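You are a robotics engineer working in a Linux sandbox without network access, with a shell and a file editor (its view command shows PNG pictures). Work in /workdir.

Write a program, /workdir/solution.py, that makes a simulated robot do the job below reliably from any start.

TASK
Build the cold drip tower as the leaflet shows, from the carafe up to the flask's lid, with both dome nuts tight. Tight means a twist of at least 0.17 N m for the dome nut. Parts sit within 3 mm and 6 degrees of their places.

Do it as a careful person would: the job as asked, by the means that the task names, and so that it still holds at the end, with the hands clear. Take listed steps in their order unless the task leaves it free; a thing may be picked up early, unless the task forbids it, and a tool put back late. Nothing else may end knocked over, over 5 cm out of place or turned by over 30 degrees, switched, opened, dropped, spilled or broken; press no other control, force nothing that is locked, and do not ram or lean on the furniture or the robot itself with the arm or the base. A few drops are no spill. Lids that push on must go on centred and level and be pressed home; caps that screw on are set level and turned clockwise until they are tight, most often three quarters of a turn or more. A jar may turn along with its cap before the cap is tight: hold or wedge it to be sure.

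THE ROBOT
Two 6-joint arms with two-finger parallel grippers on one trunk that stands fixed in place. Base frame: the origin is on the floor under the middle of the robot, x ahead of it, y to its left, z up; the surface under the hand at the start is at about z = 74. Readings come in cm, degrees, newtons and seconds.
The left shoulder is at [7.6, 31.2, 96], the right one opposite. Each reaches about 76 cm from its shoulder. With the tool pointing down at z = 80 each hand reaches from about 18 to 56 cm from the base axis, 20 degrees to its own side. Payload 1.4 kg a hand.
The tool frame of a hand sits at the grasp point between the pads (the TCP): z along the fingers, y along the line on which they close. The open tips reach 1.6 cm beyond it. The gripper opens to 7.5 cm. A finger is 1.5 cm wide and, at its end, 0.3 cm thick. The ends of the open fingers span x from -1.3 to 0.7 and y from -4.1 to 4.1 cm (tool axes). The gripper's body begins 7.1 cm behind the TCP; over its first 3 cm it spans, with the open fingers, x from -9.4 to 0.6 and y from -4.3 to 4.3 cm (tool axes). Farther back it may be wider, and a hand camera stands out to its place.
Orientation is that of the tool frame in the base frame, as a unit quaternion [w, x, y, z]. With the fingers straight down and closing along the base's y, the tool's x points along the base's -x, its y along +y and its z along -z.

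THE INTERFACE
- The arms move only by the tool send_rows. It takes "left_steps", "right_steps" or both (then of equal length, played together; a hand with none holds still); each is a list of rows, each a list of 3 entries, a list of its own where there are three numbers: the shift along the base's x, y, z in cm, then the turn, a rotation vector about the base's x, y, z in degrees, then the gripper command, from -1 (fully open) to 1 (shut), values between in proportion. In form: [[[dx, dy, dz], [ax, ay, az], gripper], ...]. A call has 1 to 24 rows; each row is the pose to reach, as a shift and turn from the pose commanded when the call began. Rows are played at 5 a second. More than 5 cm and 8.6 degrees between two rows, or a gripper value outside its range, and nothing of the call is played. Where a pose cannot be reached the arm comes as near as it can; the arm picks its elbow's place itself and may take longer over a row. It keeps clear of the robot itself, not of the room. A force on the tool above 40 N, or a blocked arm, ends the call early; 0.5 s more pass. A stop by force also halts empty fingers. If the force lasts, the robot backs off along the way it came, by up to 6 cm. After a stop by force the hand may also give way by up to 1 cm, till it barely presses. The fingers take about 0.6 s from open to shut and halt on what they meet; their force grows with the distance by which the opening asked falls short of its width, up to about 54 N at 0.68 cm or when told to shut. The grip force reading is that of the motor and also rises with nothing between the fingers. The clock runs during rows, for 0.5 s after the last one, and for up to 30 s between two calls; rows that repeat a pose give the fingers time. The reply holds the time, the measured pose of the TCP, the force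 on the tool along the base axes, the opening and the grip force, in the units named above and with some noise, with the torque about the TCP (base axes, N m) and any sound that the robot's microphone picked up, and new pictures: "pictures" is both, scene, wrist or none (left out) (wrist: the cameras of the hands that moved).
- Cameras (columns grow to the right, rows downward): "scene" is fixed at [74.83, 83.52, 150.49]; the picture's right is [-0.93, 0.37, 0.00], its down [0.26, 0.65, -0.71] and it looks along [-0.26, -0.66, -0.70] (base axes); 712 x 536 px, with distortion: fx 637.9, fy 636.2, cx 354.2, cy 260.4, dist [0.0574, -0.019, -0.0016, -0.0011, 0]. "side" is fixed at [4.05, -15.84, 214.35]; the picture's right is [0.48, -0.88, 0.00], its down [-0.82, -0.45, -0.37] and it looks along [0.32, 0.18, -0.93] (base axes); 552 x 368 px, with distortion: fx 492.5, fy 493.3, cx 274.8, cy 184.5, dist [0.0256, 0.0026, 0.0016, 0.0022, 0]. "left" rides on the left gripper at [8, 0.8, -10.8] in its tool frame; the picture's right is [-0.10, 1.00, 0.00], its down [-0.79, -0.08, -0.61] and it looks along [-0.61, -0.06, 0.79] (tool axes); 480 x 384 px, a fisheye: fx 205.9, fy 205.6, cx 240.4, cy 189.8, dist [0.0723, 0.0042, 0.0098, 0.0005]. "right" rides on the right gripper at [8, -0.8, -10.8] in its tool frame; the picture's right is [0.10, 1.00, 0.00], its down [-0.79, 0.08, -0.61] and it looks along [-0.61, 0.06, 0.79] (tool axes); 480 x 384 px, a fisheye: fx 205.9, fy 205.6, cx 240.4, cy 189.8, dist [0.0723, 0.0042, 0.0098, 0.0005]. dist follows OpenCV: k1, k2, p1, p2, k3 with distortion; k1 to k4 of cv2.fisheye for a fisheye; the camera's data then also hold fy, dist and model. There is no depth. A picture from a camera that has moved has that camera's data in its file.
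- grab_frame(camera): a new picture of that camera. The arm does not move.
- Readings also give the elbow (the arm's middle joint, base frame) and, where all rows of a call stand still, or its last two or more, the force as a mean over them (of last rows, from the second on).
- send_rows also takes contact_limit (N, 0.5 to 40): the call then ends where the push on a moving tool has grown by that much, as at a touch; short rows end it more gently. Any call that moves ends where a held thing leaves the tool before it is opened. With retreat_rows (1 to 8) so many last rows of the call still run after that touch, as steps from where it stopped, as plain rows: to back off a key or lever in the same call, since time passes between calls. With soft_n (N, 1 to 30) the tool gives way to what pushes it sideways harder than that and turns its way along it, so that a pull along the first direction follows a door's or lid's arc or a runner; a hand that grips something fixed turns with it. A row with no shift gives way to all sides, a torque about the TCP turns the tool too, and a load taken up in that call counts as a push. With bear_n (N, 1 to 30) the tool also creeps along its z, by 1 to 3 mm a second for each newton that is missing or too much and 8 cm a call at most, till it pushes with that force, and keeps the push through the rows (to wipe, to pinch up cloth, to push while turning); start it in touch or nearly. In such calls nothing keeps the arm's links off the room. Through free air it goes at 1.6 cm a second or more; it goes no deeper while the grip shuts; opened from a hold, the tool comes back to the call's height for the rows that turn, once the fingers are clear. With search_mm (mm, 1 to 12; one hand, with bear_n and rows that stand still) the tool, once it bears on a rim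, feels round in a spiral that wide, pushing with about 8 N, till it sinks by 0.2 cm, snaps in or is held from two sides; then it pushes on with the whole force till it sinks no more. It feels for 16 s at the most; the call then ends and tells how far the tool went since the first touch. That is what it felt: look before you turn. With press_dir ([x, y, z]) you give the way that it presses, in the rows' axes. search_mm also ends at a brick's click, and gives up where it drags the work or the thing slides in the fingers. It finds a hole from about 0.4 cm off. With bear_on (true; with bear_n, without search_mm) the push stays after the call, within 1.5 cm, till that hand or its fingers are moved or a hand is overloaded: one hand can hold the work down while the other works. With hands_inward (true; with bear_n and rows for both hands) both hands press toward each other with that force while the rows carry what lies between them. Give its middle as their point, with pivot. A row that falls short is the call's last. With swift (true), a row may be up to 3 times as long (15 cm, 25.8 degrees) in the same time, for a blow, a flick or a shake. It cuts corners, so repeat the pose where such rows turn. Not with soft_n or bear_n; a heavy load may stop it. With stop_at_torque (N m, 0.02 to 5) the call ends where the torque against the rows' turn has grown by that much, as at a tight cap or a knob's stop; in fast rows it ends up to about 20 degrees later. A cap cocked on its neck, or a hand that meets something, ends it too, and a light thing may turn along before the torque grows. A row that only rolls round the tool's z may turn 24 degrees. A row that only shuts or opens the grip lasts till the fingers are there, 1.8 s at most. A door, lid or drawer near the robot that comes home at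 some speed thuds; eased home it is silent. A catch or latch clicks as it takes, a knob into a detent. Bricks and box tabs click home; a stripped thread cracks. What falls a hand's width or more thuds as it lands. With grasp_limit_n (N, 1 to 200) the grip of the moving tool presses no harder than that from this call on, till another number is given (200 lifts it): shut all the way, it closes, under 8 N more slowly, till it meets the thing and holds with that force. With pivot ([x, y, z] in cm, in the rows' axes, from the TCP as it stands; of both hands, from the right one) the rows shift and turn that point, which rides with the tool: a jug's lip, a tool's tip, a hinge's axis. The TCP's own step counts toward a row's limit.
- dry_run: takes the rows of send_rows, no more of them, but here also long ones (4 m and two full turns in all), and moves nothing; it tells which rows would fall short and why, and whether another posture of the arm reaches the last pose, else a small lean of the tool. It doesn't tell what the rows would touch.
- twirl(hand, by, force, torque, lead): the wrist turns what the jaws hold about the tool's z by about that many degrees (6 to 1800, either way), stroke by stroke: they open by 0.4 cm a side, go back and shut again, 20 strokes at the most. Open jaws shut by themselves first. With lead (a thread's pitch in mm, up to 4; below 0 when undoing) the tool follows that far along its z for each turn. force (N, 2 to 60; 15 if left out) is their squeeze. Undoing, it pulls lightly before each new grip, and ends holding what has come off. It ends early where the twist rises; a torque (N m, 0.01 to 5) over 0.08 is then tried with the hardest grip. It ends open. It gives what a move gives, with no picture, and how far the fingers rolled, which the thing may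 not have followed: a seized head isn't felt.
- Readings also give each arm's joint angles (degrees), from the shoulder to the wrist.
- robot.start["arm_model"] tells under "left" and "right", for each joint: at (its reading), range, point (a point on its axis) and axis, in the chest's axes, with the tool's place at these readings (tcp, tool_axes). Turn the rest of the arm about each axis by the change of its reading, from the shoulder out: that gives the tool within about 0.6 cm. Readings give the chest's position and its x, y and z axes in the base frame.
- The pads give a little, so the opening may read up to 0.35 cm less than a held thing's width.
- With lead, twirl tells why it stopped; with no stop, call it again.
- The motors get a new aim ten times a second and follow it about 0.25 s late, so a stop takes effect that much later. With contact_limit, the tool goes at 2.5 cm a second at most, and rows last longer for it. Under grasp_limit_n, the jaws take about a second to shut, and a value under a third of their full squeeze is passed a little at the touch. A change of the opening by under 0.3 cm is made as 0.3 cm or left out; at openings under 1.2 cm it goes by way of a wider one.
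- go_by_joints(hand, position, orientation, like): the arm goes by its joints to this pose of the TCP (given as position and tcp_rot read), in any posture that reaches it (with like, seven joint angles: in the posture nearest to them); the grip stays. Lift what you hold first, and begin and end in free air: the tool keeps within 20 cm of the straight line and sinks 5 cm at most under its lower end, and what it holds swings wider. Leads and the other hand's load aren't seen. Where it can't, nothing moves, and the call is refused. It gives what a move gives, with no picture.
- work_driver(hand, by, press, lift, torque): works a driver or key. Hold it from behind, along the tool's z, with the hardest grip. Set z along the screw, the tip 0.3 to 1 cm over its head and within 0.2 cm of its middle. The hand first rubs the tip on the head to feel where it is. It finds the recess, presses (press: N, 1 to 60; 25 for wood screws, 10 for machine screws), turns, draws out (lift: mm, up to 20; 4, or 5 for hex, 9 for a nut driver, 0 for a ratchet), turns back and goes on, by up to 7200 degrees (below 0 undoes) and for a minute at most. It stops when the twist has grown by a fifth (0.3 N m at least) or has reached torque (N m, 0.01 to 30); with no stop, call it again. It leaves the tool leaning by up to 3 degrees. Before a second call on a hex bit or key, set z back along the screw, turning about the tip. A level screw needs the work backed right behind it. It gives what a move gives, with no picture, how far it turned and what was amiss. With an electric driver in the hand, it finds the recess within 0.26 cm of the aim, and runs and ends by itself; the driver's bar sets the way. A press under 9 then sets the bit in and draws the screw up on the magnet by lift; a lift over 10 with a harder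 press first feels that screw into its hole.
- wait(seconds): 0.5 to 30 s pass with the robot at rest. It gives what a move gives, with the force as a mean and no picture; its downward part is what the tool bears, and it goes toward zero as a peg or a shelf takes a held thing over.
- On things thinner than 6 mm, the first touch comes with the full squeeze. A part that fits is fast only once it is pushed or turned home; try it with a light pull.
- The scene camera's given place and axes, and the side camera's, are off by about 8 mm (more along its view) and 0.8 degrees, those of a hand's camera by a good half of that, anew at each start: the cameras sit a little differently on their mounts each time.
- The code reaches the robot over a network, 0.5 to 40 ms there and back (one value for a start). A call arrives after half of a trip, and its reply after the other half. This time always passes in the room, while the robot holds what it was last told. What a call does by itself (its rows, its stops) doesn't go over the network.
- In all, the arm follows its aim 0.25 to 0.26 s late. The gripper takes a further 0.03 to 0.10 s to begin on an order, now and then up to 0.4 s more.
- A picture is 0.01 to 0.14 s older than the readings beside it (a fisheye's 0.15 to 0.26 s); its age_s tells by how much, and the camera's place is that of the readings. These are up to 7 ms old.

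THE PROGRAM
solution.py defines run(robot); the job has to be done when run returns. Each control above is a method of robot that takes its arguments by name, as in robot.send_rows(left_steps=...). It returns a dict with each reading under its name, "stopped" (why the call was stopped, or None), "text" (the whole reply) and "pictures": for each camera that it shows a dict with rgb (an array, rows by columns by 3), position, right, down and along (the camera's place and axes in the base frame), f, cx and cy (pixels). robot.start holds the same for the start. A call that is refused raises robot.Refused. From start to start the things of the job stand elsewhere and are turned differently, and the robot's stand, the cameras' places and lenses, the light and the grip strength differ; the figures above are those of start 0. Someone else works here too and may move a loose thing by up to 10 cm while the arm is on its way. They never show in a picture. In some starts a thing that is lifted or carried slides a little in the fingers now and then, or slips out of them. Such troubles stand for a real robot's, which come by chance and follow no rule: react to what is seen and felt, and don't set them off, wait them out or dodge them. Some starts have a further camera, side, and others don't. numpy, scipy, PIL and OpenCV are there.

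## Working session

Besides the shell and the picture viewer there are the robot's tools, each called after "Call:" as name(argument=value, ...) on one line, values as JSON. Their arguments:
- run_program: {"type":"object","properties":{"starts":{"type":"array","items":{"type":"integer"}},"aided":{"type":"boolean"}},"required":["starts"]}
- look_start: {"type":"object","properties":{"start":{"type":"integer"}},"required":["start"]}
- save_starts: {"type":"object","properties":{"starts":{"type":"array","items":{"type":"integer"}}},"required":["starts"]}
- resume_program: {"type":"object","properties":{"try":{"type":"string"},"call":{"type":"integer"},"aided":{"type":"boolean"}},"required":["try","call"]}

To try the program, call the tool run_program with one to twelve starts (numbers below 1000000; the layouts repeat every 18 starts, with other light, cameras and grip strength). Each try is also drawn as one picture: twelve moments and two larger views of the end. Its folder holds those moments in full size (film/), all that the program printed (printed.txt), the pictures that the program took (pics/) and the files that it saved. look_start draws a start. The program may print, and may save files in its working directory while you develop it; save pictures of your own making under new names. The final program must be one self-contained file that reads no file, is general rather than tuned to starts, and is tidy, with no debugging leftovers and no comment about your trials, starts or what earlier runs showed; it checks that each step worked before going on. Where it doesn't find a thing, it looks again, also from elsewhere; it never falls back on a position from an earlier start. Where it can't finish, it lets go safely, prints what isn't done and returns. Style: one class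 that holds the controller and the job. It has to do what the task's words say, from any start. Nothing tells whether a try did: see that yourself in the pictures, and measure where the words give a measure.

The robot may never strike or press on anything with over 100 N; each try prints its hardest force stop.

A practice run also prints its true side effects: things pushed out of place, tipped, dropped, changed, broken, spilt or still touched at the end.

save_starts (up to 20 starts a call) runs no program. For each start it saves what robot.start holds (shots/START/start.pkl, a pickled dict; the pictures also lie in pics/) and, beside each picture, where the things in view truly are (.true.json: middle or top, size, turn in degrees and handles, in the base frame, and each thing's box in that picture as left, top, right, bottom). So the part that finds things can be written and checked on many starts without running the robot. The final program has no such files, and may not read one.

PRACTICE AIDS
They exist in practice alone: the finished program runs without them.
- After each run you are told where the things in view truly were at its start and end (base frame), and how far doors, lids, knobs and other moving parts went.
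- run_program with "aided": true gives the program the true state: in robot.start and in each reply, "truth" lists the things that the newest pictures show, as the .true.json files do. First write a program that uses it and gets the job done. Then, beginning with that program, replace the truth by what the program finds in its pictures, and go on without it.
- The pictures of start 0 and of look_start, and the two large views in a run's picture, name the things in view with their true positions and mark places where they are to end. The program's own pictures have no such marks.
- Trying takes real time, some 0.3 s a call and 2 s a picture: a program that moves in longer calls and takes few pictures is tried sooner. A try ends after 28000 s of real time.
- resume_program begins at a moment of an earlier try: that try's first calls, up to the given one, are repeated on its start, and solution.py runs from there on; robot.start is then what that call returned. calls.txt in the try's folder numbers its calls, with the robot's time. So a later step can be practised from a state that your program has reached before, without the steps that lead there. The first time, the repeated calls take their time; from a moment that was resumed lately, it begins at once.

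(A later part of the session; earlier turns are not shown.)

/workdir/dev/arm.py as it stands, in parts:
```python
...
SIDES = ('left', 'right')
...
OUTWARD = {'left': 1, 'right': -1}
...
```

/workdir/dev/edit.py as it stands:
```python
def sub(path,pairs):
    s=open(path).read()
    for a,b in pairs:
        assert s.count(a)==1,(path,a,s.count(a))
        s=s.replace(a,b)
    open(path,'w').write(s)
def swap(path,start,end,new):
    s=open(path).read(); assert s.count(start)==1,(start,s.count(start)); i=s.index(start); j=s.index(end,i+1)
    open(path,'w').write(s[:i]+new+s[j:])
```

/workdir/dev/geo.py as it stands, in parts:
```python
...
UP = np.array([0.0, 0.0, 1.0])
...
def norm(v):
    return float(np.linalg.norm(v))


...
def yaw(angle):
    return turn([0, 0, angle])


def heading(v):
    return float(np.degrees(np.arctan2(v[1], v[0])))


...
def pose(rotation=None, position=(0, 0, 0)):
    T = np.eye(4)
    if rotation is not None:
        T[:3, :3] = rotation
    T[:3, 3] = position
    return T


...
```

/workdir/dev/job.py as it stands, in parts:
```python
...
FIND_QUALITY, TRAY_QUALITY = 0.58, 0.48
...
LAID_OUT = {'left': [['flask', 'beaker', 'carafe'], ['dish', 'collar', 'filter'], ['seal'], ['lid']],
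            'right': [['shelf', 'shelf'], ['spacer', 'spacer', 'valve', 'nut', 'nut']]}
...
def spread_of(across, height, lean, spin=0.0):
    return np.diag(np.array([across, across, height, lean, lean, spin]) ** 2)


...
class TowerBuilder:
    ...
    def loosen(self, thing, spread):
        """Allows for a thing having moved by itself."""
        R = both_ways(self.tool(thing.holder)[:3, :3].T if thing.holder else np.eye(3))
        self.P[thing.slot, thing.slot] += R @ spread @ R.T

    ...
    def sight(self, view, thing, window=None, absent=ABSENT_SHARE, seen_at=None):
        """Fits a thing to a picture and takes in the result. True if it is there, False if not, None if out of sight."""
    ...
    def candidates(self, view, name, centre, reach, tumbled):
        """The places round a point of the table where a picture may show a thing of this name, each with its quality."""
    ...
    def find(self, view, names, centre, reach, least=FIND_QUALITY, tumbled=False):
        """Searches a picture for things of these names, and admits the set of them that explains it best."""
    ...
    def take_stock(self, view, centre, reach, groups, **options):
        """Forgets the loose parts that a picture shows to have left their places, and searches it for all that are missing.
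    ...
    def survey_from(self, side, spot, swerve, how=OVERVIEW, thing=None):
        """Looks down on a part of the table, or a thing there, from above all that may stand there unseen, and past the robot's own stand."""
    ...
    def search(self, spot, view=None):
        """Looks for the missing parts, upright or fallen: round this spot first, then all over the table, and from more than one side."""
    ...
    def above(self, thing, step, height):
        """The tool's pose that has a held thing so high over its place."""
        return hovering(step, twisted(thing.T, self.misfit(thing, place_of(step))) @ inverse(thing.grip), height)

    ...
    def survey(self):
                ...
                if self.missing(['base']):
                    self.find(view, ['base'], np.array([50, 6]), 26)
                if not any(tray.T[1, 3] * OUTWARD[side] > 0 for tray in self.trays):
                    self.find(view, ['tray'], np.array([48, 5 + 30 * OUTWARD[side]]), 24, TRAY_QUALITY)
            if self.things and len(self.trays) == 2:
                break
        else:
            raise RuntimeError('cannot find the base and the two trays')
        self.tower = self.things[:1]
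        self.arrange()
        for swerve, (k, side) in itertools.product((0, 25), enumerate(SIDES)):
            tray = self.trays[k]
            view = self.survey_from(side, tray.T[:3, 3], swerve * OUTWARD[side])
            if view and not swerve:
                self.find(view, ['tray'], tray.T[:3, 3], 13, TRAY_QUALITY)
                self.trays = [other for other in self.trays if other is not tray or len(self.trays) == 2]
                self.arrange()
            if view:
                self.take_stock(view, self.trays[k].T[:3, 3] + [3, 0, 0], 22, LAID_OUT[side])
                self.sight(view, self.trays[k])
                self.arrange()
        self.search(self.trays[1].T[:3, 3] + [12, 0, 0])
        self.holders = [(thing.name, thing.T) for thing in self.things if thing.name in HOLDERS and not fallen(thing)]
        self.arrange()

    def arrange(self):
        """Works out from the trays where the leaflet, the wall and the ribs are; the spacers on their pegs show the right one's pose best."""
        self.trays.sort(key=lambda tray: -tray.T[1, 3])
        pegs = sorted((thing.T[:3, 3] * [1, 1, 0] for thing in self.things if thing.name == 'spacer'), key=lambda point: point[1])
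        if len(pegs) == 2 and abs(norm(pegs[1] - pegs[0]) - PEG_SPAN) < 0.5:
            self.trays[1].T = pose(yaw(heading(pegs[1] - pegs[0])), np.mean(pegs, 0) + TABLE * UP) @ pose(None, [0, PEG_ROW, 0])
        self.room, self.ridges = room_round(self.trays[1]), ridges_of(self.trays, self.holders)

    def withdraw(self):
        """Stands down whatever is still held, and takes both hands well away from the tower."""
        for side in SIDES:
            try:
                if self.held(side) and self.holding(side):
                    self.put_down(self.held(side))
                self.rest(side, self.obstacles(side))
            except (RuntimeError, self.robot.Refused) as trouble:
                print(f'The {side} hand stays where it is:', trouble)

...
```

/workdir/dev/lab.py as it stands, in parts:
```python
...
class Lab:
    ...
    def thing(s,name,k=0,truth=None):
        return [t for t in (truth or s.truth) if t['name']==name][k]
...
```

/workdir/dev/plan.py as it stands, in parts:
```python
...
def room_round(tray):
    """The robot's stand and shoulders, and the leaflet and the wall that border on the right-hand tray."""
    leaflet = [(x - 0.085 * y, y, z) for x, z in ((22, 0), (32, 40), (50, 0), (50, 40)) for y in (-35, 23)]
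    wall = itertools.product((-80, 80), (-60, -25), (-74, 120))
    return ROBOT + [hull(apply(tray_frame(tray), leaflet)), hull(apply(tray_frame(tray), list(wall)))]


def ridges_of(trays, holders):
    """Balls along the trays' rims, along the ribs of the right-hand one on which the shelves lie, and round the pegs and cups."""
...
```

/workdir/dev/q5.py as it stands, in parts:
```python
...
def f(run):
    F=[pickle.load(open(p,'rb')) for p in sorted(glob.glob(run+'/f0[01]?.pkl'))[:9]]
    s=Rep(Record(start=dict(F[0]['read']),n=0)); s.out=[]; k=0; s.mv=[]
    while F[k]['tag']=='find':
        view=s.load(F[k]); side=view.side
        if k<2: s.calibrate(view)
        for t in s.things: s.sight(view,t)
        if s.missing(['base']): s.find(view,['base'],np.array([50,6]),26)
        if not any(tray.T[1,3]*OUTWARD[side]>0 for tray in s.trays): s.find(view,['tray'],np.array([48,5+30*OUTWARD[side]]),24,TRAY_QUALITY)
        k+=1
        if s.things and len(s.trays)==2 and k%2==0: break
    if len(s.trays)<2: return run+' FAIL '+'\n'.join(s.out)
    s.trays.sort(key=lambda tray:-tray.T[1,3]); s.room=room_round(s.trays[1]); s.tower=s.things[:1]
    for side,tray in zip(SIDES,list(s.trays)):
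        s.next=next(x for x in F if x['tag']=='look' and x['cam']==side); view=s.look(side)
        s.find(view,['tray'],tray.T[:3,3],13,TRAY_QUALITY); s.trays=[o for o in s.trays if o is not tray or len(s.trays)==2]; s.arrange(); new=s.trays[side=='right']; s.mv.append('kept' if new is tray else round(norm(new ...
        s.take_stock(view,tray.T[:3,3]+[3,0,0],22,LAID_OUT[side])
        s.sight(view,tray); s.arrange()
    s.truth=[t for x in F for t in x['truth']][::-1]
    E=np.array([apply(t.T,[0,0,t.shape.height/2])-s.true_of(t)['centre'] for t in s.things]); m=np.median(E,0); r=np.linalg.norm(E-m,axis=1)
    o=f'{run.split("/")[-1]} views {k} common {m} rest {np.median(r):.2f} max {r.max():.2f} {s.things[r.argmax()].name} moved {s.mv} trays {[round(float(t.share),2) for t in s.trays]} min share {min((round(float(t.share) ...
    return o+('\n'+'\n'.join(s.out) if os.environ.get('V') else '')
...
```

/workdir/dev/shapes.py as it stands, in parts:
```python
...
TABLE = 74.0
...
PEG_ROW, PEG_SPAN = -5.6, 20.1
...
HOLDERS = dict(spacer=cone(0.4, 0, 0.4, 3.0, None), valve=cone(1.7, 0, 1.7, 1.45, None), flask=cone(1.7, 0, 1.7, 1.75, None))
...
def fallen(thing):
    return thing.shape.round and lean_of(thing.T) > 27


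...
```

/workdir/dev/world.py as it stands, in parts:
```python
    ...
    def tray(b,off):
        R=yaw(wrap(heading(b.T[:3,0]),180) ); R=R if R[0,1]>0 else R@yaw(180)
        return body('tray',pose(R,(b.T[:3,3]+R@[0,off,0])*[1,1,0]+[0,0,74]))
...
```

View /workdir/v/s.png

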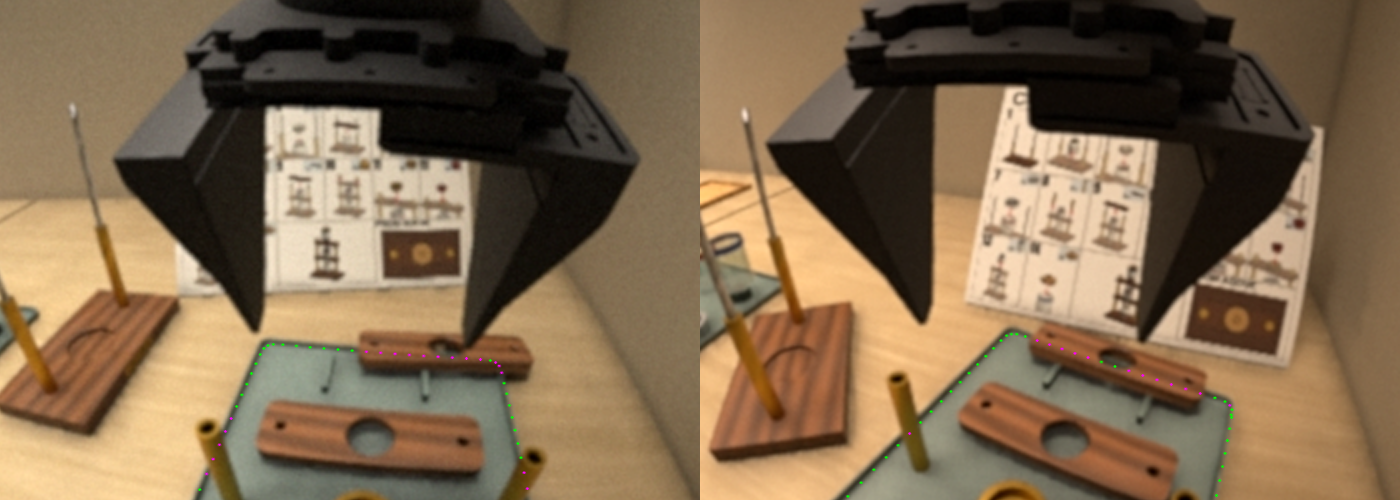

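```bash
cd /workdir/dev && python3 - <<'E'
from edit import *
P='job.py'
swap(P,"        self.tower = self.things[:1]\n","    def withdraw(",'''        self.tower = self.things[:1]
        self.trays.sort(key=lambda tray: -tray.T[1, 3])
        self.arrange([])
        for swerve, (k, side) in itertools.product((0, 25), enumerate(SIDES)):
            view = self.survey_from(side, self.trays[k].T[:3, 3], swerve * OUTWARD[side])
            if view and not swerve:
                self.find_tray(view, k)
            if view:
                self.take_stock(view, self.trays[k].T[:3, 3] + [3, 0, 0], 22, LAID_OUT[side])
                self.sight(view, self.trays[k])
        self.search(self.trays[1].T[:3, 3] + [12, 0, 0])
        self.holders = [(thing.name, thing.T) for thing in self.things if thing.name in HOLDERS and not fallen(thing)]
        self.arrange(self.things)

    def find_tray(self, view, k):
        """Finds a tray anew from above. The shelves hide the right one's far rim, so the spacers on its pegs tell its pose best."""
        centre = self.trays[k].T[:3, 3]
        spacers = [option.thing for option in self.candidates(view, 'spacer', centre, 22, False) if option.quality > FIND_QUALITY] if k else []
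        self.loosen(self.trays[k], spread_of(1, 0, 0, 2))
        if not self.arrange(spacers):
            self.find(view, ['tray'], centre, 13, TRAY_QUALITY)
            self.trays[k] = self.trays.pop() if len(self.trays) > 2 else self.trays[k]
            self.arrange([])

    def arrange(self, things):
        """Works out where the leaflet, the wall and the ridges are. True if two spacers among these things show the right tray's pose."""
        feet = [thing.T[:3, 3] * [1, 1, 0] for thing in things if thing.name == 'spacer']
        pairs = [(a, b) for a, b in itertools.permutations(feet, 2) if abs(norm(b - a) - PEG_SPAN) < 0.8 and abs(heading(b - a) - 90) < 15]
        for a, b in pairs[:1]:
            self.trays[1].T = pose(yaw(heading(b - a)), (a + b) / 2 + TABLE * UP) @ pose(None, [0, PEG_ROW, 0])
        self.room, self.ridges = room_round(self.trays[1]), ridges_of(self.trays, self.holders)
        return bool(pairs)

''')
s=open(P).read()
s=s.replace("""            self.trays[k] = self.trays.pop() if len(self.trays) > 2 else self.trays[k]
""","""            if len(self.trays) > 2:
                self.trays[k] = self.trays.pop()
""")
open(P,'w').write(s)
s=open('q5.py').read()
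i=s.index("        s.find(view,['tray'],tray.T[:3,3],13"); j=s.index("        s.take_stock")
s=s[:i]+"        old=tray.T.copy(); s.find_tray(view,int(side=='right')); tray=s.trays[side=='right']; s.mv.append(round(norm(old[:2,3]-tray.T[:2,3]),1))\n"+s[j:]
s=s.replace("; s.arrange()\n","\n")
open('q5.py','w').write(s)
E
time python3 q5.py '051*' | cut -c1-260
```

```text
051_start38 views 2 common [0.09 0.01 0.  ] rest 0.11 max 0.46 shelf moved [0.3, 0.1] trays [0.94, 0.94] min share (0.82, 'flask') doubted ['beaker'] missing []
051_start39 views 2 common [0.45 0.31 0.01] rest 0.49 max 1.38 shelf moved [0.1, 0.5] trays [0.93, 0.92] min share (0.74, 'flask') doubted [] missing []
051_start41 views 2 common [-0.05 -0.15  0.02] rest 0.17 max 0.43 shelf moved [0.3, 6.0] trays [0.94, 0.96] min share (0.69, 'collar') doubted ['collar'] missing ['beaker']
051_start42 views 2 common [0.15 0.21 0.03] rest 0.20 max 0.53 spacer moved [0.3, 0.3] trays [0.94, 0.85] min share (0.78, 'lid') doubted [] missing []
051_start44 views 2 common [ 0.22 -0.14  0.01] rest 0.19 max 0.47 shelf moved [0.1, 0.1] trays [0.97, 0.95] min share (0.77, 'flask') doubted [] missing []
051_start45 views 2 common [ 0.23 -0.    0.02] rest 0.09 max 0.15 lid moved [0.1, 0.1] trays [1.0, 1.0] min share (0.81, 'lid') doubted [] missing []
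051_start47 views 2 common [0.34 0.19 0.01] rest 0.16 max 0.36 spacer moved [0.1, 0.4] trays [0.94, 0.89] min share (0.74, 'shelf') doubted ['shelf'] missing []
051_start49 views 2 common [0.19 0.39 0.  ] rest 0.08 max 1.29 shelf moved [0.2, 0.3] trays [0.95, 0.95] min share (0.81, 'flask') doubted [] missing []
051_start50 views 2 common [0.27 0.09 0.  ] rest 0.15 max 0.29 shelf moved [0.4, 0.2] trays [0.97, 0.88] min share (0.86, 'shelf') doubted [] missing []
051_start52 views 2 common [ 0.11 -0.01  0.  ] rest 0.11 max 0.47 shelf moved [0.3, 4.6] trays [0.96, 0.79] min share (0.84, 'beaker') doubted ['beaker'] missing []
051_start53 views 2 common [ 0.08 -0.31  0.01] rest 0.24 max 0.32 collar moved [0.2, 0.1] trays [0.95, 0.94] min share (0.73, 'lid') doubted [] missing []
051_start61 views 2 common [ 0.16 -0.18  0.  ] rest 0.18 max 0.54 shelf moved [0.1, 0.3] trays [0.96, 1.0] min share (0.77, 'flask') doubted [] missing []
real	0m51.753s
user	1m39.921s
sys	0m2.385s
```

```bash
cd /workdir && cat go.sh lg.sh tr.sh && wc -l dev/*.py && cat dev/geo.py dev/arm.py dev/shapes.py
```

```text
#!/bin/bash
# usage: go.sh [state.pkl] ['python action body']
cat > /workdir/solution.py <<EOT
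import os; os.environ['OMP_NUM_THREADS']=os.environ['OPENBLAS_NUM_THREADS']='1'
import sys; sys.path.insert(0,'/workdir/dev')
import debug
from debug import *
def action(b):
    ${2:-b.build()}
def run(robot): debug.run(robot,'$1',action)
EOT
#!/bin/bash
# lg.sh run [from-pattern] : short log
f=$(ls -d /workdir/runs/${1}*/ | head -1)log.txt
[ -d /workdir/runs/$1 ] && f=/workdir/runs/$1/log.txt
grep -v -e "${X:- look }" -e '^  File' -e '^    ' -e 'joints allow' -e 'head pan' -e 'stops so far' -e 'REPLY stopped' $f | sed -n "/${2:-.}/,\$p" | sed 's/  */ /g; s/\[ /[/g' | cut -c1-${W:-190}
#!/bin/bash
# tr.sh RUN : troubles per start
for d in $(ls -d runs/${1}*); do echo "=== $d"; grep -E "TROUBLE|LOST|TRUTH|REPLY|STAND|FIND T|Traceback|Error" $d/log.txt | grep -v -e 'joints allow' -e 'head pan' -e 'stops so' | sed 's/  */ /g; s/\[ /[/g; s/RuntimeError//; s/; the commanded pose is now the measured one//; s/ < persist:[0-9]*//; s/ < add_part:[0-9]*//' | awk '{k=$0; sub(/^\[[^]]*\] /,"",k); if(k!=p)print; p=k}' | cut -c1-${W:-170} | head -${N:-14}; done
    98 dev/arm.py
    14 dev/blur.py
    16 dev/cache.py
    59 dev/cam.py
    22 dev/carry1.py
   130 dev/debug.py
    14 dev/depth.py
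    94 dev/dv.py
   231 dev/e1.py
     9 dev/edit.py
    22 dev/errmodel.py
    53 dev/fitfingers.py
    28 dev/fitshape.py
    27 dev/flask1.py
    28 dev/fr.py
     8 dev/fr2.py
    16 dev/fr3.py
    13 dev/fr4.py
   126 dev/geo.py
  1176 dev/job.py
   998 dev/job_048.py
  1026 dev/job_050.py
  1090 dev/job_051.py
   585 dev/job_v1.py
   659 dev/job_v2.py
   672 dev/job_v3.py
   894 dev/job_v4.py
   908 dev/job_v5.py
    59 dev/kin.py
    48 dev/lab.py
    34 dev/nut1.py
    11 dev/nut2.py
    13 dev/parts_view.py
    13 dev/pass1.py
   612 dev/plan.py
   519 dev/plan_050.py
   530 dev/plan_051.py
   258 dev/plan_v2.py
   260 dev/plan_v3.py
   455 dev/plan_v4.py
   455 dev/plan_v5.py
    18 dev/q1.py
    11 dev/q2.py
    18 dev/q3.py
    14 dev/q4.py
    37 dev/q5.py
    14 dev/q6.py
    12 dev/q7.py
    18 dev/q8.py
    47 dev/seal1.py
   204 dev/shapes.py
   183 dev/shapes_051.py
    16 dev/sheet.py
    39 dev/shelf1.py
    23 dev/show.py
     8 dev/site1.py
    15 dev/site2.py
    24 dev/site3.py
    14 dev/site4.py
    16 dev/site5.py
     8 dev/site6.py
    18 dev/site7.py
     9 dev/t1.py
    16 dev/t10.py
    22 dev/t11.py
    24 dev/t2.py
    20 dev/t3.py
    16 dev/t4.py
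    20 dev/t5.py
    12 dev/t6.py
     7 dev/t7.py
    15 dev/t8.py
    15 dev/t9.py
    23 dev/tones.py
    13 dev/top.py
   326 dev/vision.py
   326 dev/vision_051.py
    34 dev/world.py
 13938 total
import itertools
from functools import lru_cache
from types import SimpleNamespace as Record

import cv2
import numpy as np
from scipy.spatial import ConvexHull
from scipy.spatial.distance import cdist
from scipy.spatial.transform import Rotation

# ---------------------------------------------------------------- poses (cm, degrees)

UP = np.array([0.0, 0.0, 1.0])


def varied(record, **changes):
    return Record(**{**vars(record), **changes})


def unit(v):
    v = np.asarray(v, float)
    return v / (np.sqrt((v * v).sum(-1, keepdims=True)) + 1e-12)


def norm(v):
    return float(np.linalg.norm(v))


def wrap(angle, period=360.0):
    return (angle + period / 2) % period - period / 2


def turn(rotvec):
    return cv2.Rodrigues(np.radians(np.asarray(rotvec, float)))[0]


def turn_of(matrix):
    return np.degrees(Rotation.from_matrix(matrix).as_rotvec())


def yaw(angle):
    return turn([0, 0, angle])


def heading(v):
    return float(np.degrees(np.arctan2(v[1], v[0])))


def toward(angle):
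    return np.array([np.cos(np.radians(angle)), np.sin(np.radians(angle)), 0.0])


def pose(rotation=None, position=(0, 0, 0)):
    T = np.eye(4)
    if rotation is not None:
        T[:3, :3] = rotation
    T[:3, 3] = position
    return T


def inverse(T):
    return np.linalg.inv(T)


def apply(T, points):
    return np.asarray(points, float) @ T[:3, :3].T + T[:3, 3]


def shifted(T, shift):
    return pose(T[:3, :3], T[:3, 3] + shift)


def raised(T, height):
    return shifted(T, height * UP)


def twisted(T, twist):
    """T shifted by twist[:3] and turned about its own origin by twist[3:]."""
    return pose(turn(twist[3:]) @ T[:3, :3], T[:3, 3] + twist[:3])


def twist_between(A, B):
    return np.concatenate([B[:3, 3] - A[:3, 3], turn_of(B[:3, :3] @ A[:3, :3].T)])


def lever(offset):
    """The matrix that carries a twist over to a point at this offset."""
    M = np.eye(6)
    M[:3, 3:] = np.radians(np.cross(np.eye(3), offset)).T
    return M


def about(point, rotvec):
    """The motion that turns round a point."""
    R = turn(rotvec)
    return pose(R, np.asarray(point) - R @ point)


def swing(a, b):
    """The shortest rotation vector that takes direction a to direction b."""
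    axis = np.cross(a, b)
    return unit(axis) * np.degrees(np.arctan2(norm(axis), np.dot(a, b)))


def lean_of(T):
    return norm(swing(T[:3, 2], UP))


def tool_axes(azimuth, tilt, roll=0.0):
    """Fingers that point down, leaned forward by tilt along the azimuth."""
    return yaw(azimuth) @ turn([0, -tilt, 0]) @ np.diag([-1.0, 1.0, -1.0]) @ yaw(roll)


def azimuth_of(T):
    return wrap(heading(T[:3, 1]) - 90)


def steps_between(A, B, stride, swivel):
    """Even steps from A, which is left out, to B."""
    twist = twist_between(A, B)
    count = max(1, int(np.ceil(max(norm(twist[:3]) / stride, norm(twist[3:]) / swivel))))
    return [twisted(A, twist * k / count) for k in range(1, count + 1)]


def steps_through(poses, stride, swivel):
    return [T for A, B in zip(poses, poses[1:]) for T in steps_between(A, B, stride, swivel)]
from geo import *

# ---------------------------------------------------------------- the arms

SIDES = ('left', 'right')
OTHER = {'left': 'right', 'right': 'left'}
OUTWARD = {'left': 1, 'right': -1}
SHOULDERS = {'left': np.array([6.0, 30.0, 96.0]), 'right': np.array([6.0, -30.0, 96.0])}
SHOULDER_OFFSET, UPPER_ARM, FOREARM, ELBOW_BEND, WRIST_LINK = 2.0, 26.4, 25.23, 13.76, 7.41
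WRIST_TO_TCP = np.array([4.4, 0.0, 16.65])
JOINT_STIFFNESS = np.array([1.4, 1.4, 1.4, 0.17, 0.17, 0.17])  # N m per degree
JOINT_LIMITS = np.array([[-140, 140], [-88, 118], [ELBOW_BEND + 8, 175], [-88, 88], [-88, 88], [-118, 118]])


def nearer_side(point):
    return min(SIDES, key=lambda side: norm(point - SHOULDERS[side]))


def posture(side, T):
    """The joint angles, axes and places that put the tool at T, or None out of reach.

    The margin is in degrees to the nearest joint limit; a centimetre of spare reach counts as three."""
    wrist = T[:3, 3] - T[:3, :3] @ WRIST_TO_TCP
    offset = wrist - SHOULDERS[side]
    sweep = heading(offset)
    ahead, across = toward(sweep), toward(sweep + 90)
    z = T[:3, 2]
    pitch = np.arctan2(z @ ahead, z[2]) % (2 * np.pi)
    link = np.sin(pitch) * ahead + np.cos(pitch) * UP
    hinge = np.cos(pitch) * ahead - np.sin(pitch) * UP
    span = offset - SHOULDER_OFFSET * ahead - WRIST_LINK * link
    cosine = (span @ span - UPPER_ARM ** 2 - FOREARM ** 2) / (2 * UPPER_ARM * FOREARM)
    if abs(cosine) > 1:
        return None
    bend = np.arccos(cosine)
    lift = np.arctan2(span @ ahead, span[2]) - np.arctan2(FOREARM * np.sin(bend), UPPER_ARM + FOREARM * cosine)
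    shoulder = SHOULDERS[side] + SHOULDER_OFFSET * ahead
    elbow = shoulder + UPPER_ARM * (np.sin(lift) * ahead + np.cos(lift) * UP)
    lift, bend, pitch = np.degrees([lift, bend + np.radians(ELBOW_BEND), pitch])
    angles = np.array([sweep, lift, bend, pitch - lift - bend, np.degrees(np.arcsin(z @ across)),
                       heading([hinge @ T[:3, 0], -hinge @ T[:3, 1]])])
    return Record(angles=angles, axes=np.array([UP, across, across, across, -hinge, z]),
                  places=np.array([SHOULDERS[side], shoulder, elbow, shoulder + span, wrist, wrist]),
                  margin=min((angles - JOINT_LIMITS[:, 0]).min(), (JOINT_LIMITS[:, 1] - angles).min(),
                             3 * (UPPER_ARM + FOREARM - norm(span))))


def reachable(side, T, spare):
    """The pose T, or the nearest one with the tool leaned or drawn in that leaves the joints so many degrees to spare."""
    offset = T[:3, 3] - SHOULDERS[side]
    across = np.r_[0, 0, 0, toward(heading(offset) + 90)]
    for amount, way in itertools.product(np.arange(0, 12, 0.5), (across, -across, np.r_[-unit(offset) / 4, 0, 0, 0])):
        joints = posture(side, twisted(T, amount * way))
        if joints and joints.margin > spare:
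            return twisted(T, amount * way)
    return T


def joint_rates(side, T):
    """The tool's twist per degree of each joint."""
    joints = posture(side, T)
    if joints is None:
        return joint_rates(side, shifted(T, 0.02 * (SHOULDERS[side] - T[:3, 3])))
    return np.hstack([np.radians(np.cross(joints.axes, T[:3, 3] - joints.places)), joints.axes]).T


@lru_cache(maxsize=None)
def usual_rates(side):
    return joint_rates(side, pose(tool_axes(0, 30), SHOULDERS[side] * [0, 0.6, 0] + [42, 0, 88]))


def error_rates(side, T):
    """How an arm's errors twist the true tool away from a reading T: six joint offsets, a constant and a wandering twist."""
    rates = joint_rates(side, T)
    rates[:3] -= usual_rates(side)[:3]
    return np.hstack([rates, np.eye(6), np.eye(6)])


def give(side, T, force, torque=(0, 0, 0)):
    """The twist by which the command has to lead the soft arm for the tool to exert this force and torque."""
    rates = joint_rates(side, T)
    return rates @ (rates.T @ np.r_[np.degrees(force) / 100, torque] / JOINT_STIFFNESS)


def leaning_on(side, T, force):
    """The command at which the soft arm, held up at T, exerts this force."""
    bend = joint_rates(side, T)[:3].T @ np.degrees(force) / 100 / JOINT_STIFFNESS
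    for _ in range(4):
        T = twisted(T, joint_rates(side, T) @ bend / 4)
    return T


def link_balls(joints):
    """Centres and radii of balls that cover the arm from its upper link to the wrist."""
    _, shoulder, elbow, knuckle, wrist, _ = joints.places
    centres = [(shoulder + elbow) / 2, elbow, *np.linspace(elbow, knuckle, 5)[1:], wrist,
               wrist + 2.5 * joints.axes[4], wrist - 2.5 * joints.axes[4]]
    return np.array(centres), np.array([5.0, 6.0, 4.5, 4.0, 4.0, 4.5, 4.2, 4.0, 4.0])
from geo import *

# ---------------------------------------------------------------- shapes

# Each material's chroma (log red/green, log blue/green, against the table's), its spread, and its range of log brightness.
COLOURS = dict(
    walnut=(0.17, -0.05, 0.07, 0.09, 3.2, 4.6), brass=(0.14, -0.58, 0.16, 0.21, 3.2, 5.2), steel=(-0.05, 0.1, 0.07, 0.1, 3.5, 5.5),
    white=(-0.12, 0.19, 0.052, 0.07, 3.8, 5.6), red=(0.6, 0.0, 0.17, 0.11, 3.2, 4.8), beech=(0.06, -0.09, 0.05, 0.07, 4.0, 5.2),
    blue=(-0.28, 0.47, 0.14, 0.21, 3.1, 4.5), maroon=(0.4, 0.05, 0.22, 0.11, 3.1, 4.5), brown=(0.1, -0.06, 0.12, 0.14, 2.9, 4.3),
    bright=(-0.09, 0.17, 0.09, 0.12, 3.5, 5.6),
    glass=(-0.12, 0.1, 0.2, 0.2, 3.6, 5.4), tray=(-0.25, 0.2, 0.06, 0.07, 3.7, 4.9), black=(0, 0, 0.2, 0.25, 0, 3.8))
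TABLE = 74.0
TRAY_FLOOR, TRAY_RIM, RIB_TOP = 0.4, 0.85, 1.55
RIB_PAIRS, RIB_SPAN = (1.6, 10.2), 4.8
PEG_ROW, PEG_SPAN = -5.6, 20.1
OPEN = 7.5
ROD_SPAN, ROD_TOP, SLEEVE_TOP, BASE_TOP = 7.8, 27.6, 13.5, 2.15
RODS = ((-ROD_SPAN, 0), (ROD_SPAN, 0))


def cone(r0, z0, r1, z1, colour, at=(0, 0), kind='cone', spacing=1.0):
    return Record(kind=kind, r0=r0, z0=z0, r1=r1, z1=z1, at=np.array(at, float), colour=colour, spacing=spacing, flat=False,
                  opaque=kind != 'bore' and colour != 'glass', middle=np.array([*at, (z0 + z1) / 2]))


def bore(r, z, colour, at=(0, 0)):
    return cone(r, z, r, z, colour, at, kind='bore')


def band(r, z0, z1, colour):
    return cone(r, z0, r, z1, colour, kind='band')


def lathe(colour, *profile):
    """Stacked cones from (radius, height) points."""
    solids = [cone(*a, *b, colour) for a, b in zip(profile, profile[1:]) if b[1] > a[1]]
    for solid, above in zip(solids, solids[1:] + [None]):
        solid.flat = colour != 'glass' and solid.r1 > 1.5 and (above is None or above.r0 < solid.r1)
    return solids


def hull(corners, colour=None, lines=(), opaque=True, spacing=1.0):
    corners = np.array(list(corners), float)
    planes = ConvexHull(corners).equations
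    planes = planes[np.unique(planes.round(4), axis=0, return_index=True)[1]]
    return Record(kind='hull', corners=corners, planes=planes, colour=colour, lines=lines, opaque=opaque, spacing=spacing,
                  middle=corners.mean(0))


def box(xs, ys, zs, opaque=True):
    return hull(itertools.product(xs, ys, zs), opaque=opaque)


def slab(hx, hy, corner, z0, z1, colour, opaque=True, spacing=1.5, shadowed=False):
    """A plate with rounded corners; the lower edges of a shadowed one are of no use in a picture."""
    arcs = np.radians(np.arange(4)[:, None] * 90 + (np.linspace(0, 90, 4) if corner else np.zeros(1)))
    signs = np.array([[1, 1], [-1, 1], [-1, -1], [1, -1]])[:, None]
    outline = (signs * [hx - corner, hy - corner] + corner * np.stack([np.cos(arcs), np.sin(arcs)], -1)).reshape(-1, 2)
    low, high = (np.c_[outline, np.full(len(outline), z)] for z in (z0, z1))
    lines = [(high[i - 1], high[i], True) for i in range(len(outline))] + [(a, b, False) for a, b in zip(low, high)]
    lines += [(low[i - 1], low[i], False) for i in range(len(outline)) if not shadowed]
    return hull(np.vstack([low, high]), colour, lines, opaque, spacing)


def solid_balls(solid):
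    """Balls (x, y, z, radius) that stand for a solid when clearances are measured."""
    if solid.kind == 'hull':
        low, high = solid.corners.min(0), solid.corners.max(0)
        axes = [np.linspace(a, b, 2 + int((b - a) / (1.2 * solid.spacing))) for a, b in zip(low, high)]
        points = np.array(list(itertools.product(*axes)))
        depth = (points @ solid.planes[:, :3].T + solid.planes[:, 3]).max(1)
        points = np.vstack([solid.corners, points[np.abs(depth) < 0.5]])
        return np.c_[points, np.full(len(points), 0.05)]
    balls = []
    for t in np.linspace(0, 1, 2 + int((solid.z1 - solid.z0) / 0.9)):
        r, z = solid.r0 + t * (solid.r1 - solid.r0), solid.z0 + t * (solid.z1 - solid.z0)
        if r < 0.85:
            balls.append([*solid.at, z, r])
        else:
            balls += [[*(solid.at + r * toward(a)[:2]), z, 0.05] for a in np.linspace(0, 360, int(6 * r) + 2)[1:]]
    return np.array(balls)


def shape(solids):
    for solid in solids:
        solid.skin = solid_balls(solid)[:, :3] if solid.kind == 'hull' else np.array([
            [*(solid.at + r * toward(a)[:2]), z] for r, z in ((solid.r0, solid.z0), (solid.r1, solid.z1)) for a in range(0, 360, 20)])
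    balls = np.vstack([solid_balls(solid) for solid in solids])
    low, high = (balls[:, :3] - balls[:, 3:] * [1, 1, 0]).min(0), (balls[:, :3] + balls[:, 3:] * [1, 1, 0]).max(0)
    is_round = all(s.kind != 'hull' for s in solids)
    outer = slab(high[0], high[1], high[0] - 0.01 if is_round else 0, low[2], high[2], None)
    return Record(solids=solids, balls=balls, middle=(low + high) / 2, size=norm(high - low) / 2, radius=high[0],
                  height=high[2], round=is_round, outer=outer)


SHAPES = dict(
    base=shape([slab(11, 6.5, 0, 0.3, BASE_TOP, 'walnut', spacing=2, shadowed=True), bore(3.0, BASE_TOP, 'walnut')] + [
        solid for at in RODS for solid in (cone(0.77, BASE_TOP, 0.77, SLEEVE_TOP, 'brass', at, spacing=2),
                                           cone(0.38, SLEEVE_TOP, 0.38, ROD_TOP - 0.25, 'steel', at, spacing=2),
                                           cone(0.38, ROD_TOP - 0.25, 0.2, ROD_TOP, 'steel', at, spacing=2))]),
    shelf=shape([slab(9.5, 2.89, 1.17, 0, 1.2, 'walnut'), bore(2.1, 1.2, 'walnut')] + [bore(0.5, 1.2, 'walnut', at) for at in RODS]),
    tray=shape([slab(13.5, 15.1, 1.3, 0, TRAY_RIM, 'tray', opaque=False, spacing=3, shadowed=True)]),
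    carafe=shape(lathe('glass', (2.92, 0), (2.92, 5.7), (2.11, 7.55)) + [band(2.13, 7.55, 8.56, 'brown')]),
    beaker=shape(lathe('glass', (1.9, 0), (1.9, 1.2), (2.8, 1.2), (2.8, 6.18)) + [band(2.82, 6.18, 7.19, 'maroon')]),
    flask=shape(lathe('glass', (1.13, 0), (1.13, 1.85), (2.89, 2.75), (2.89, 8.51)) + [band(2.91, 8.51, 9.5, 'blue')]),
    collar=shape(lathe('bright', (1.55, 0), (1.55, 0.87), (2.5, 0.87), (2.5, 2.18)) + [bore(2.19, 2.18, 'bright')]),
    dish=shape(lathe('white', (2.3, 0), (2.3, 0.65), (2.9, 0.65), (2.9, 1.7)) + [bore(2.13, 1.7, 'white')]),
    filter=shape(lathe('white', (2.37, 0), (2.37, 0.57), (0.3, 0.57), (0.3, 3.2), (0.69, 3.2), (0.69, 4.52), (0.54, 4.68))),
    seal=shape(lathe('red', (1.76, 0), (1.76, 1.46), (2.21, 1.46), (2.21, 2.25)) + [bore(1.21, 2.25, 'red')]),
    lid=shape(lathe('beech', (2.45, 0), (2.45, 0.65), (2.94, 0.65), (2.94, 1.34), (2.83, 1.5), (0.78, 1.5), (0.78, 2.88), (0.58, 3.08))),
    valve=shape(lathe('brass', (0.1, 0), (0.72, 1.45), (1.97, 1.45), (1.97, 2.17), (2.48, 2.17), (2.48, 4)) + [bore(1.84, 4, 'brass')]),
    nut=shape(lathe('brass', (1.2, 0), (1.2, 1.15), (1.04, 1.72), (0.85, 2.02), (0.33, 2.37))),
    spacer=shape(lathe('brass', (0.79, 0), (0.79, 10.5))))

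# The pegs and cups on the trays that keep some parts upright.
HOLDERS = dict(spacer=cone(0.4, 0, 0.4, 3.0, None), valve=cone(1.7, 0, 1.7, 1.45, None), flask=cone(1.7, 0, 1.7, 1.75, None))

# The tilts at which a part may come to lie when it falls.
TUMBLES = dict(carafe=(90,), beaker=(90,), flask=(90, 180), spacer=(90,), collar=(42, 90, 180), dish=(180,), filter=(112,),
               seal=(73, 180), lid=(144,), valve=(38, 90, 180), nut=(90, 180))


@lru_cache(maxsize=None)
def hand_shape(side, gap):
    """The gripper and its camera in the tool's frame."""
    tip = [(x, y, 1.62) for x in (0.65, -0.4) for y in (0, 0.3)]
    neck = [(0.65, 0, -1.13), (0.65, 0.78, -1.13), (-2.95, 0, -1.13), (-2.95, 0.6, -1.13)]
    root = list(itertools.product((0.75, -6.2), (0, 2.65), (-4.7, -5.6)))
    horn = list(itertools.product((0.75, -9.4), (0, 2.65), (-4.7, -5.6))) + [(0.75, 0, -7.2), (-9.4, 0, -7.2)]
    solids = [hull((np.array(corners) + [0, gap / 2, 0]) * [1, sign, 1])
              for corners in (tip + neck, neck + root, horn) for sign in (-1, 1)]
    y = 0.8 if side == 'left' else -0.8
    solids += [box((-9.4, 0.8), (-3.2, 3.2), (-7.2, -5.3)), box((-9.4, 0.8), (-4.9, 4.9), (-8.8, -6.9)),
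               box((-7.5, -1.3), (-3.1, 3.1), (-16, -8.8)), box((-1.3, 8), (-1.3, 1.3), (-11.5, -10.3), opaque=False),
               box((6.5, 9.5), (y - 1.2, y + 1.2), (-12.3, -9.3), opaque=False)]
    hand = shape(solids)
    most = max(len(solid.planes) for solid in solids)
    hand.planes = np.array([np.resize(solid.planes, (most, 4)) for solid in solids])
    hand.corners = np.vstack([solid.corners for solid in solids])
    hand.owners = np.concatenate([np.full(len(solid.corners), i) for i, solid in enumerate(solids)])
    return hand


def finger_outline(gap):
    """Points on the fingers' outline as their own camera sees it, with tangents, outward directions and colours."""
    lines = (((0.63, 0.29, 1.52), (0.64, 0.75, -1.13), 12, 1), ((0.64, 0.75, -1.13), (0.65, 1.62, -3.2), 14, 1),
             ((-1.01, -0.01, 1.03), (-4.75, 0.2, -3.24), 20, -1))
    rows = []
    for sign, (a, b, count, outward) in itertools.product((-1, 1), lines):
        a, b = ((np.array(p) + [0, gap / 2, 0]) * [1, sign, 1] for p in (a, b))
        rows += [(a + (k + 0.5) / count * (b - a), unit(b - a), [0, sign * outward, 0], COLOURS['black'], 1) for k in range(count)]
    return [np.array(column, float) for column in zip(*rows)]


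def body(name, T):
    return Record(name=name, T=np.array(T), shape=SHAPES[name], holder=None, grip=None, slot=None, doubted=False, share=0.0)


def middle_of(thing):
    return apply(thing.T, thing.shape.middle)


def fallen(thing):
    return thing.shape.round and lean_of(thing.T) > 27


def among(thing, things):
    return any(thing is other for other in things)


def upright_rests(name):
    """The poses in which a thing stands as it is laid out, relative to the point of the floor under its middle."""
    return [pose(yaw(angle), UP * (name == 'shelf')) for angle in ([0] if SHAPES[name].round else np.arange(0, 180, 7.5))]


def all_rests(name):
    rests, skin = upright_rests(name), np.vstack([solid.skin for solid in SHAPES[name].solids])
    for tilt in TUMBLES.get(name, ()):
        for angle in range(0, 360, 360 if tilt == 180 else 10):
            R = yaw(angle) @ turn([0, tilt, 0])
            rests.append(pose(R, -np.append(R[:2] @ SHAPES[name].middle, (skin @ R[2]).min())))
    return rests


def overlap(a, b):
    reach = sum(thing.shape.outer.corners[:, 1].max() for thing in (a, b))
    stacked = 'tray' in (a.name, b.name) or 'base' in (a.name, b.name) and (a.shape.round or b.shape.round)
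    return not stacked and norm((middle_of(a) - middle_of(b))[:2]) < 0.8 * reach


def within(thing, vessel):
    """Whether this is the filter down in the beaker, where its faint edges are lost among those of the glass."""
    x, y, z = apply(inverse(vessel.T), thing.T[:3, 3])
    return (thing.name, vessel.name) == ('filter', 'beaker') and np.hypot(x, y) < 1 and z < vessel.shape.height - 0.3


def beyond(thing, points):
    """How far points lie outside a thing's ground plan."""
    return (np.abs(apply(inverse(thing.T), points)[..., :2]) - thing.shape.outer.corners[:, :2].max(0)).max(-1)


def table_cells(low, high, step):
    xs, ys = (np.arange(a, b, step) for a, b in zip(low, high))
    return np.array(list(itertools.product(xs, ys, [TABLE])))
```

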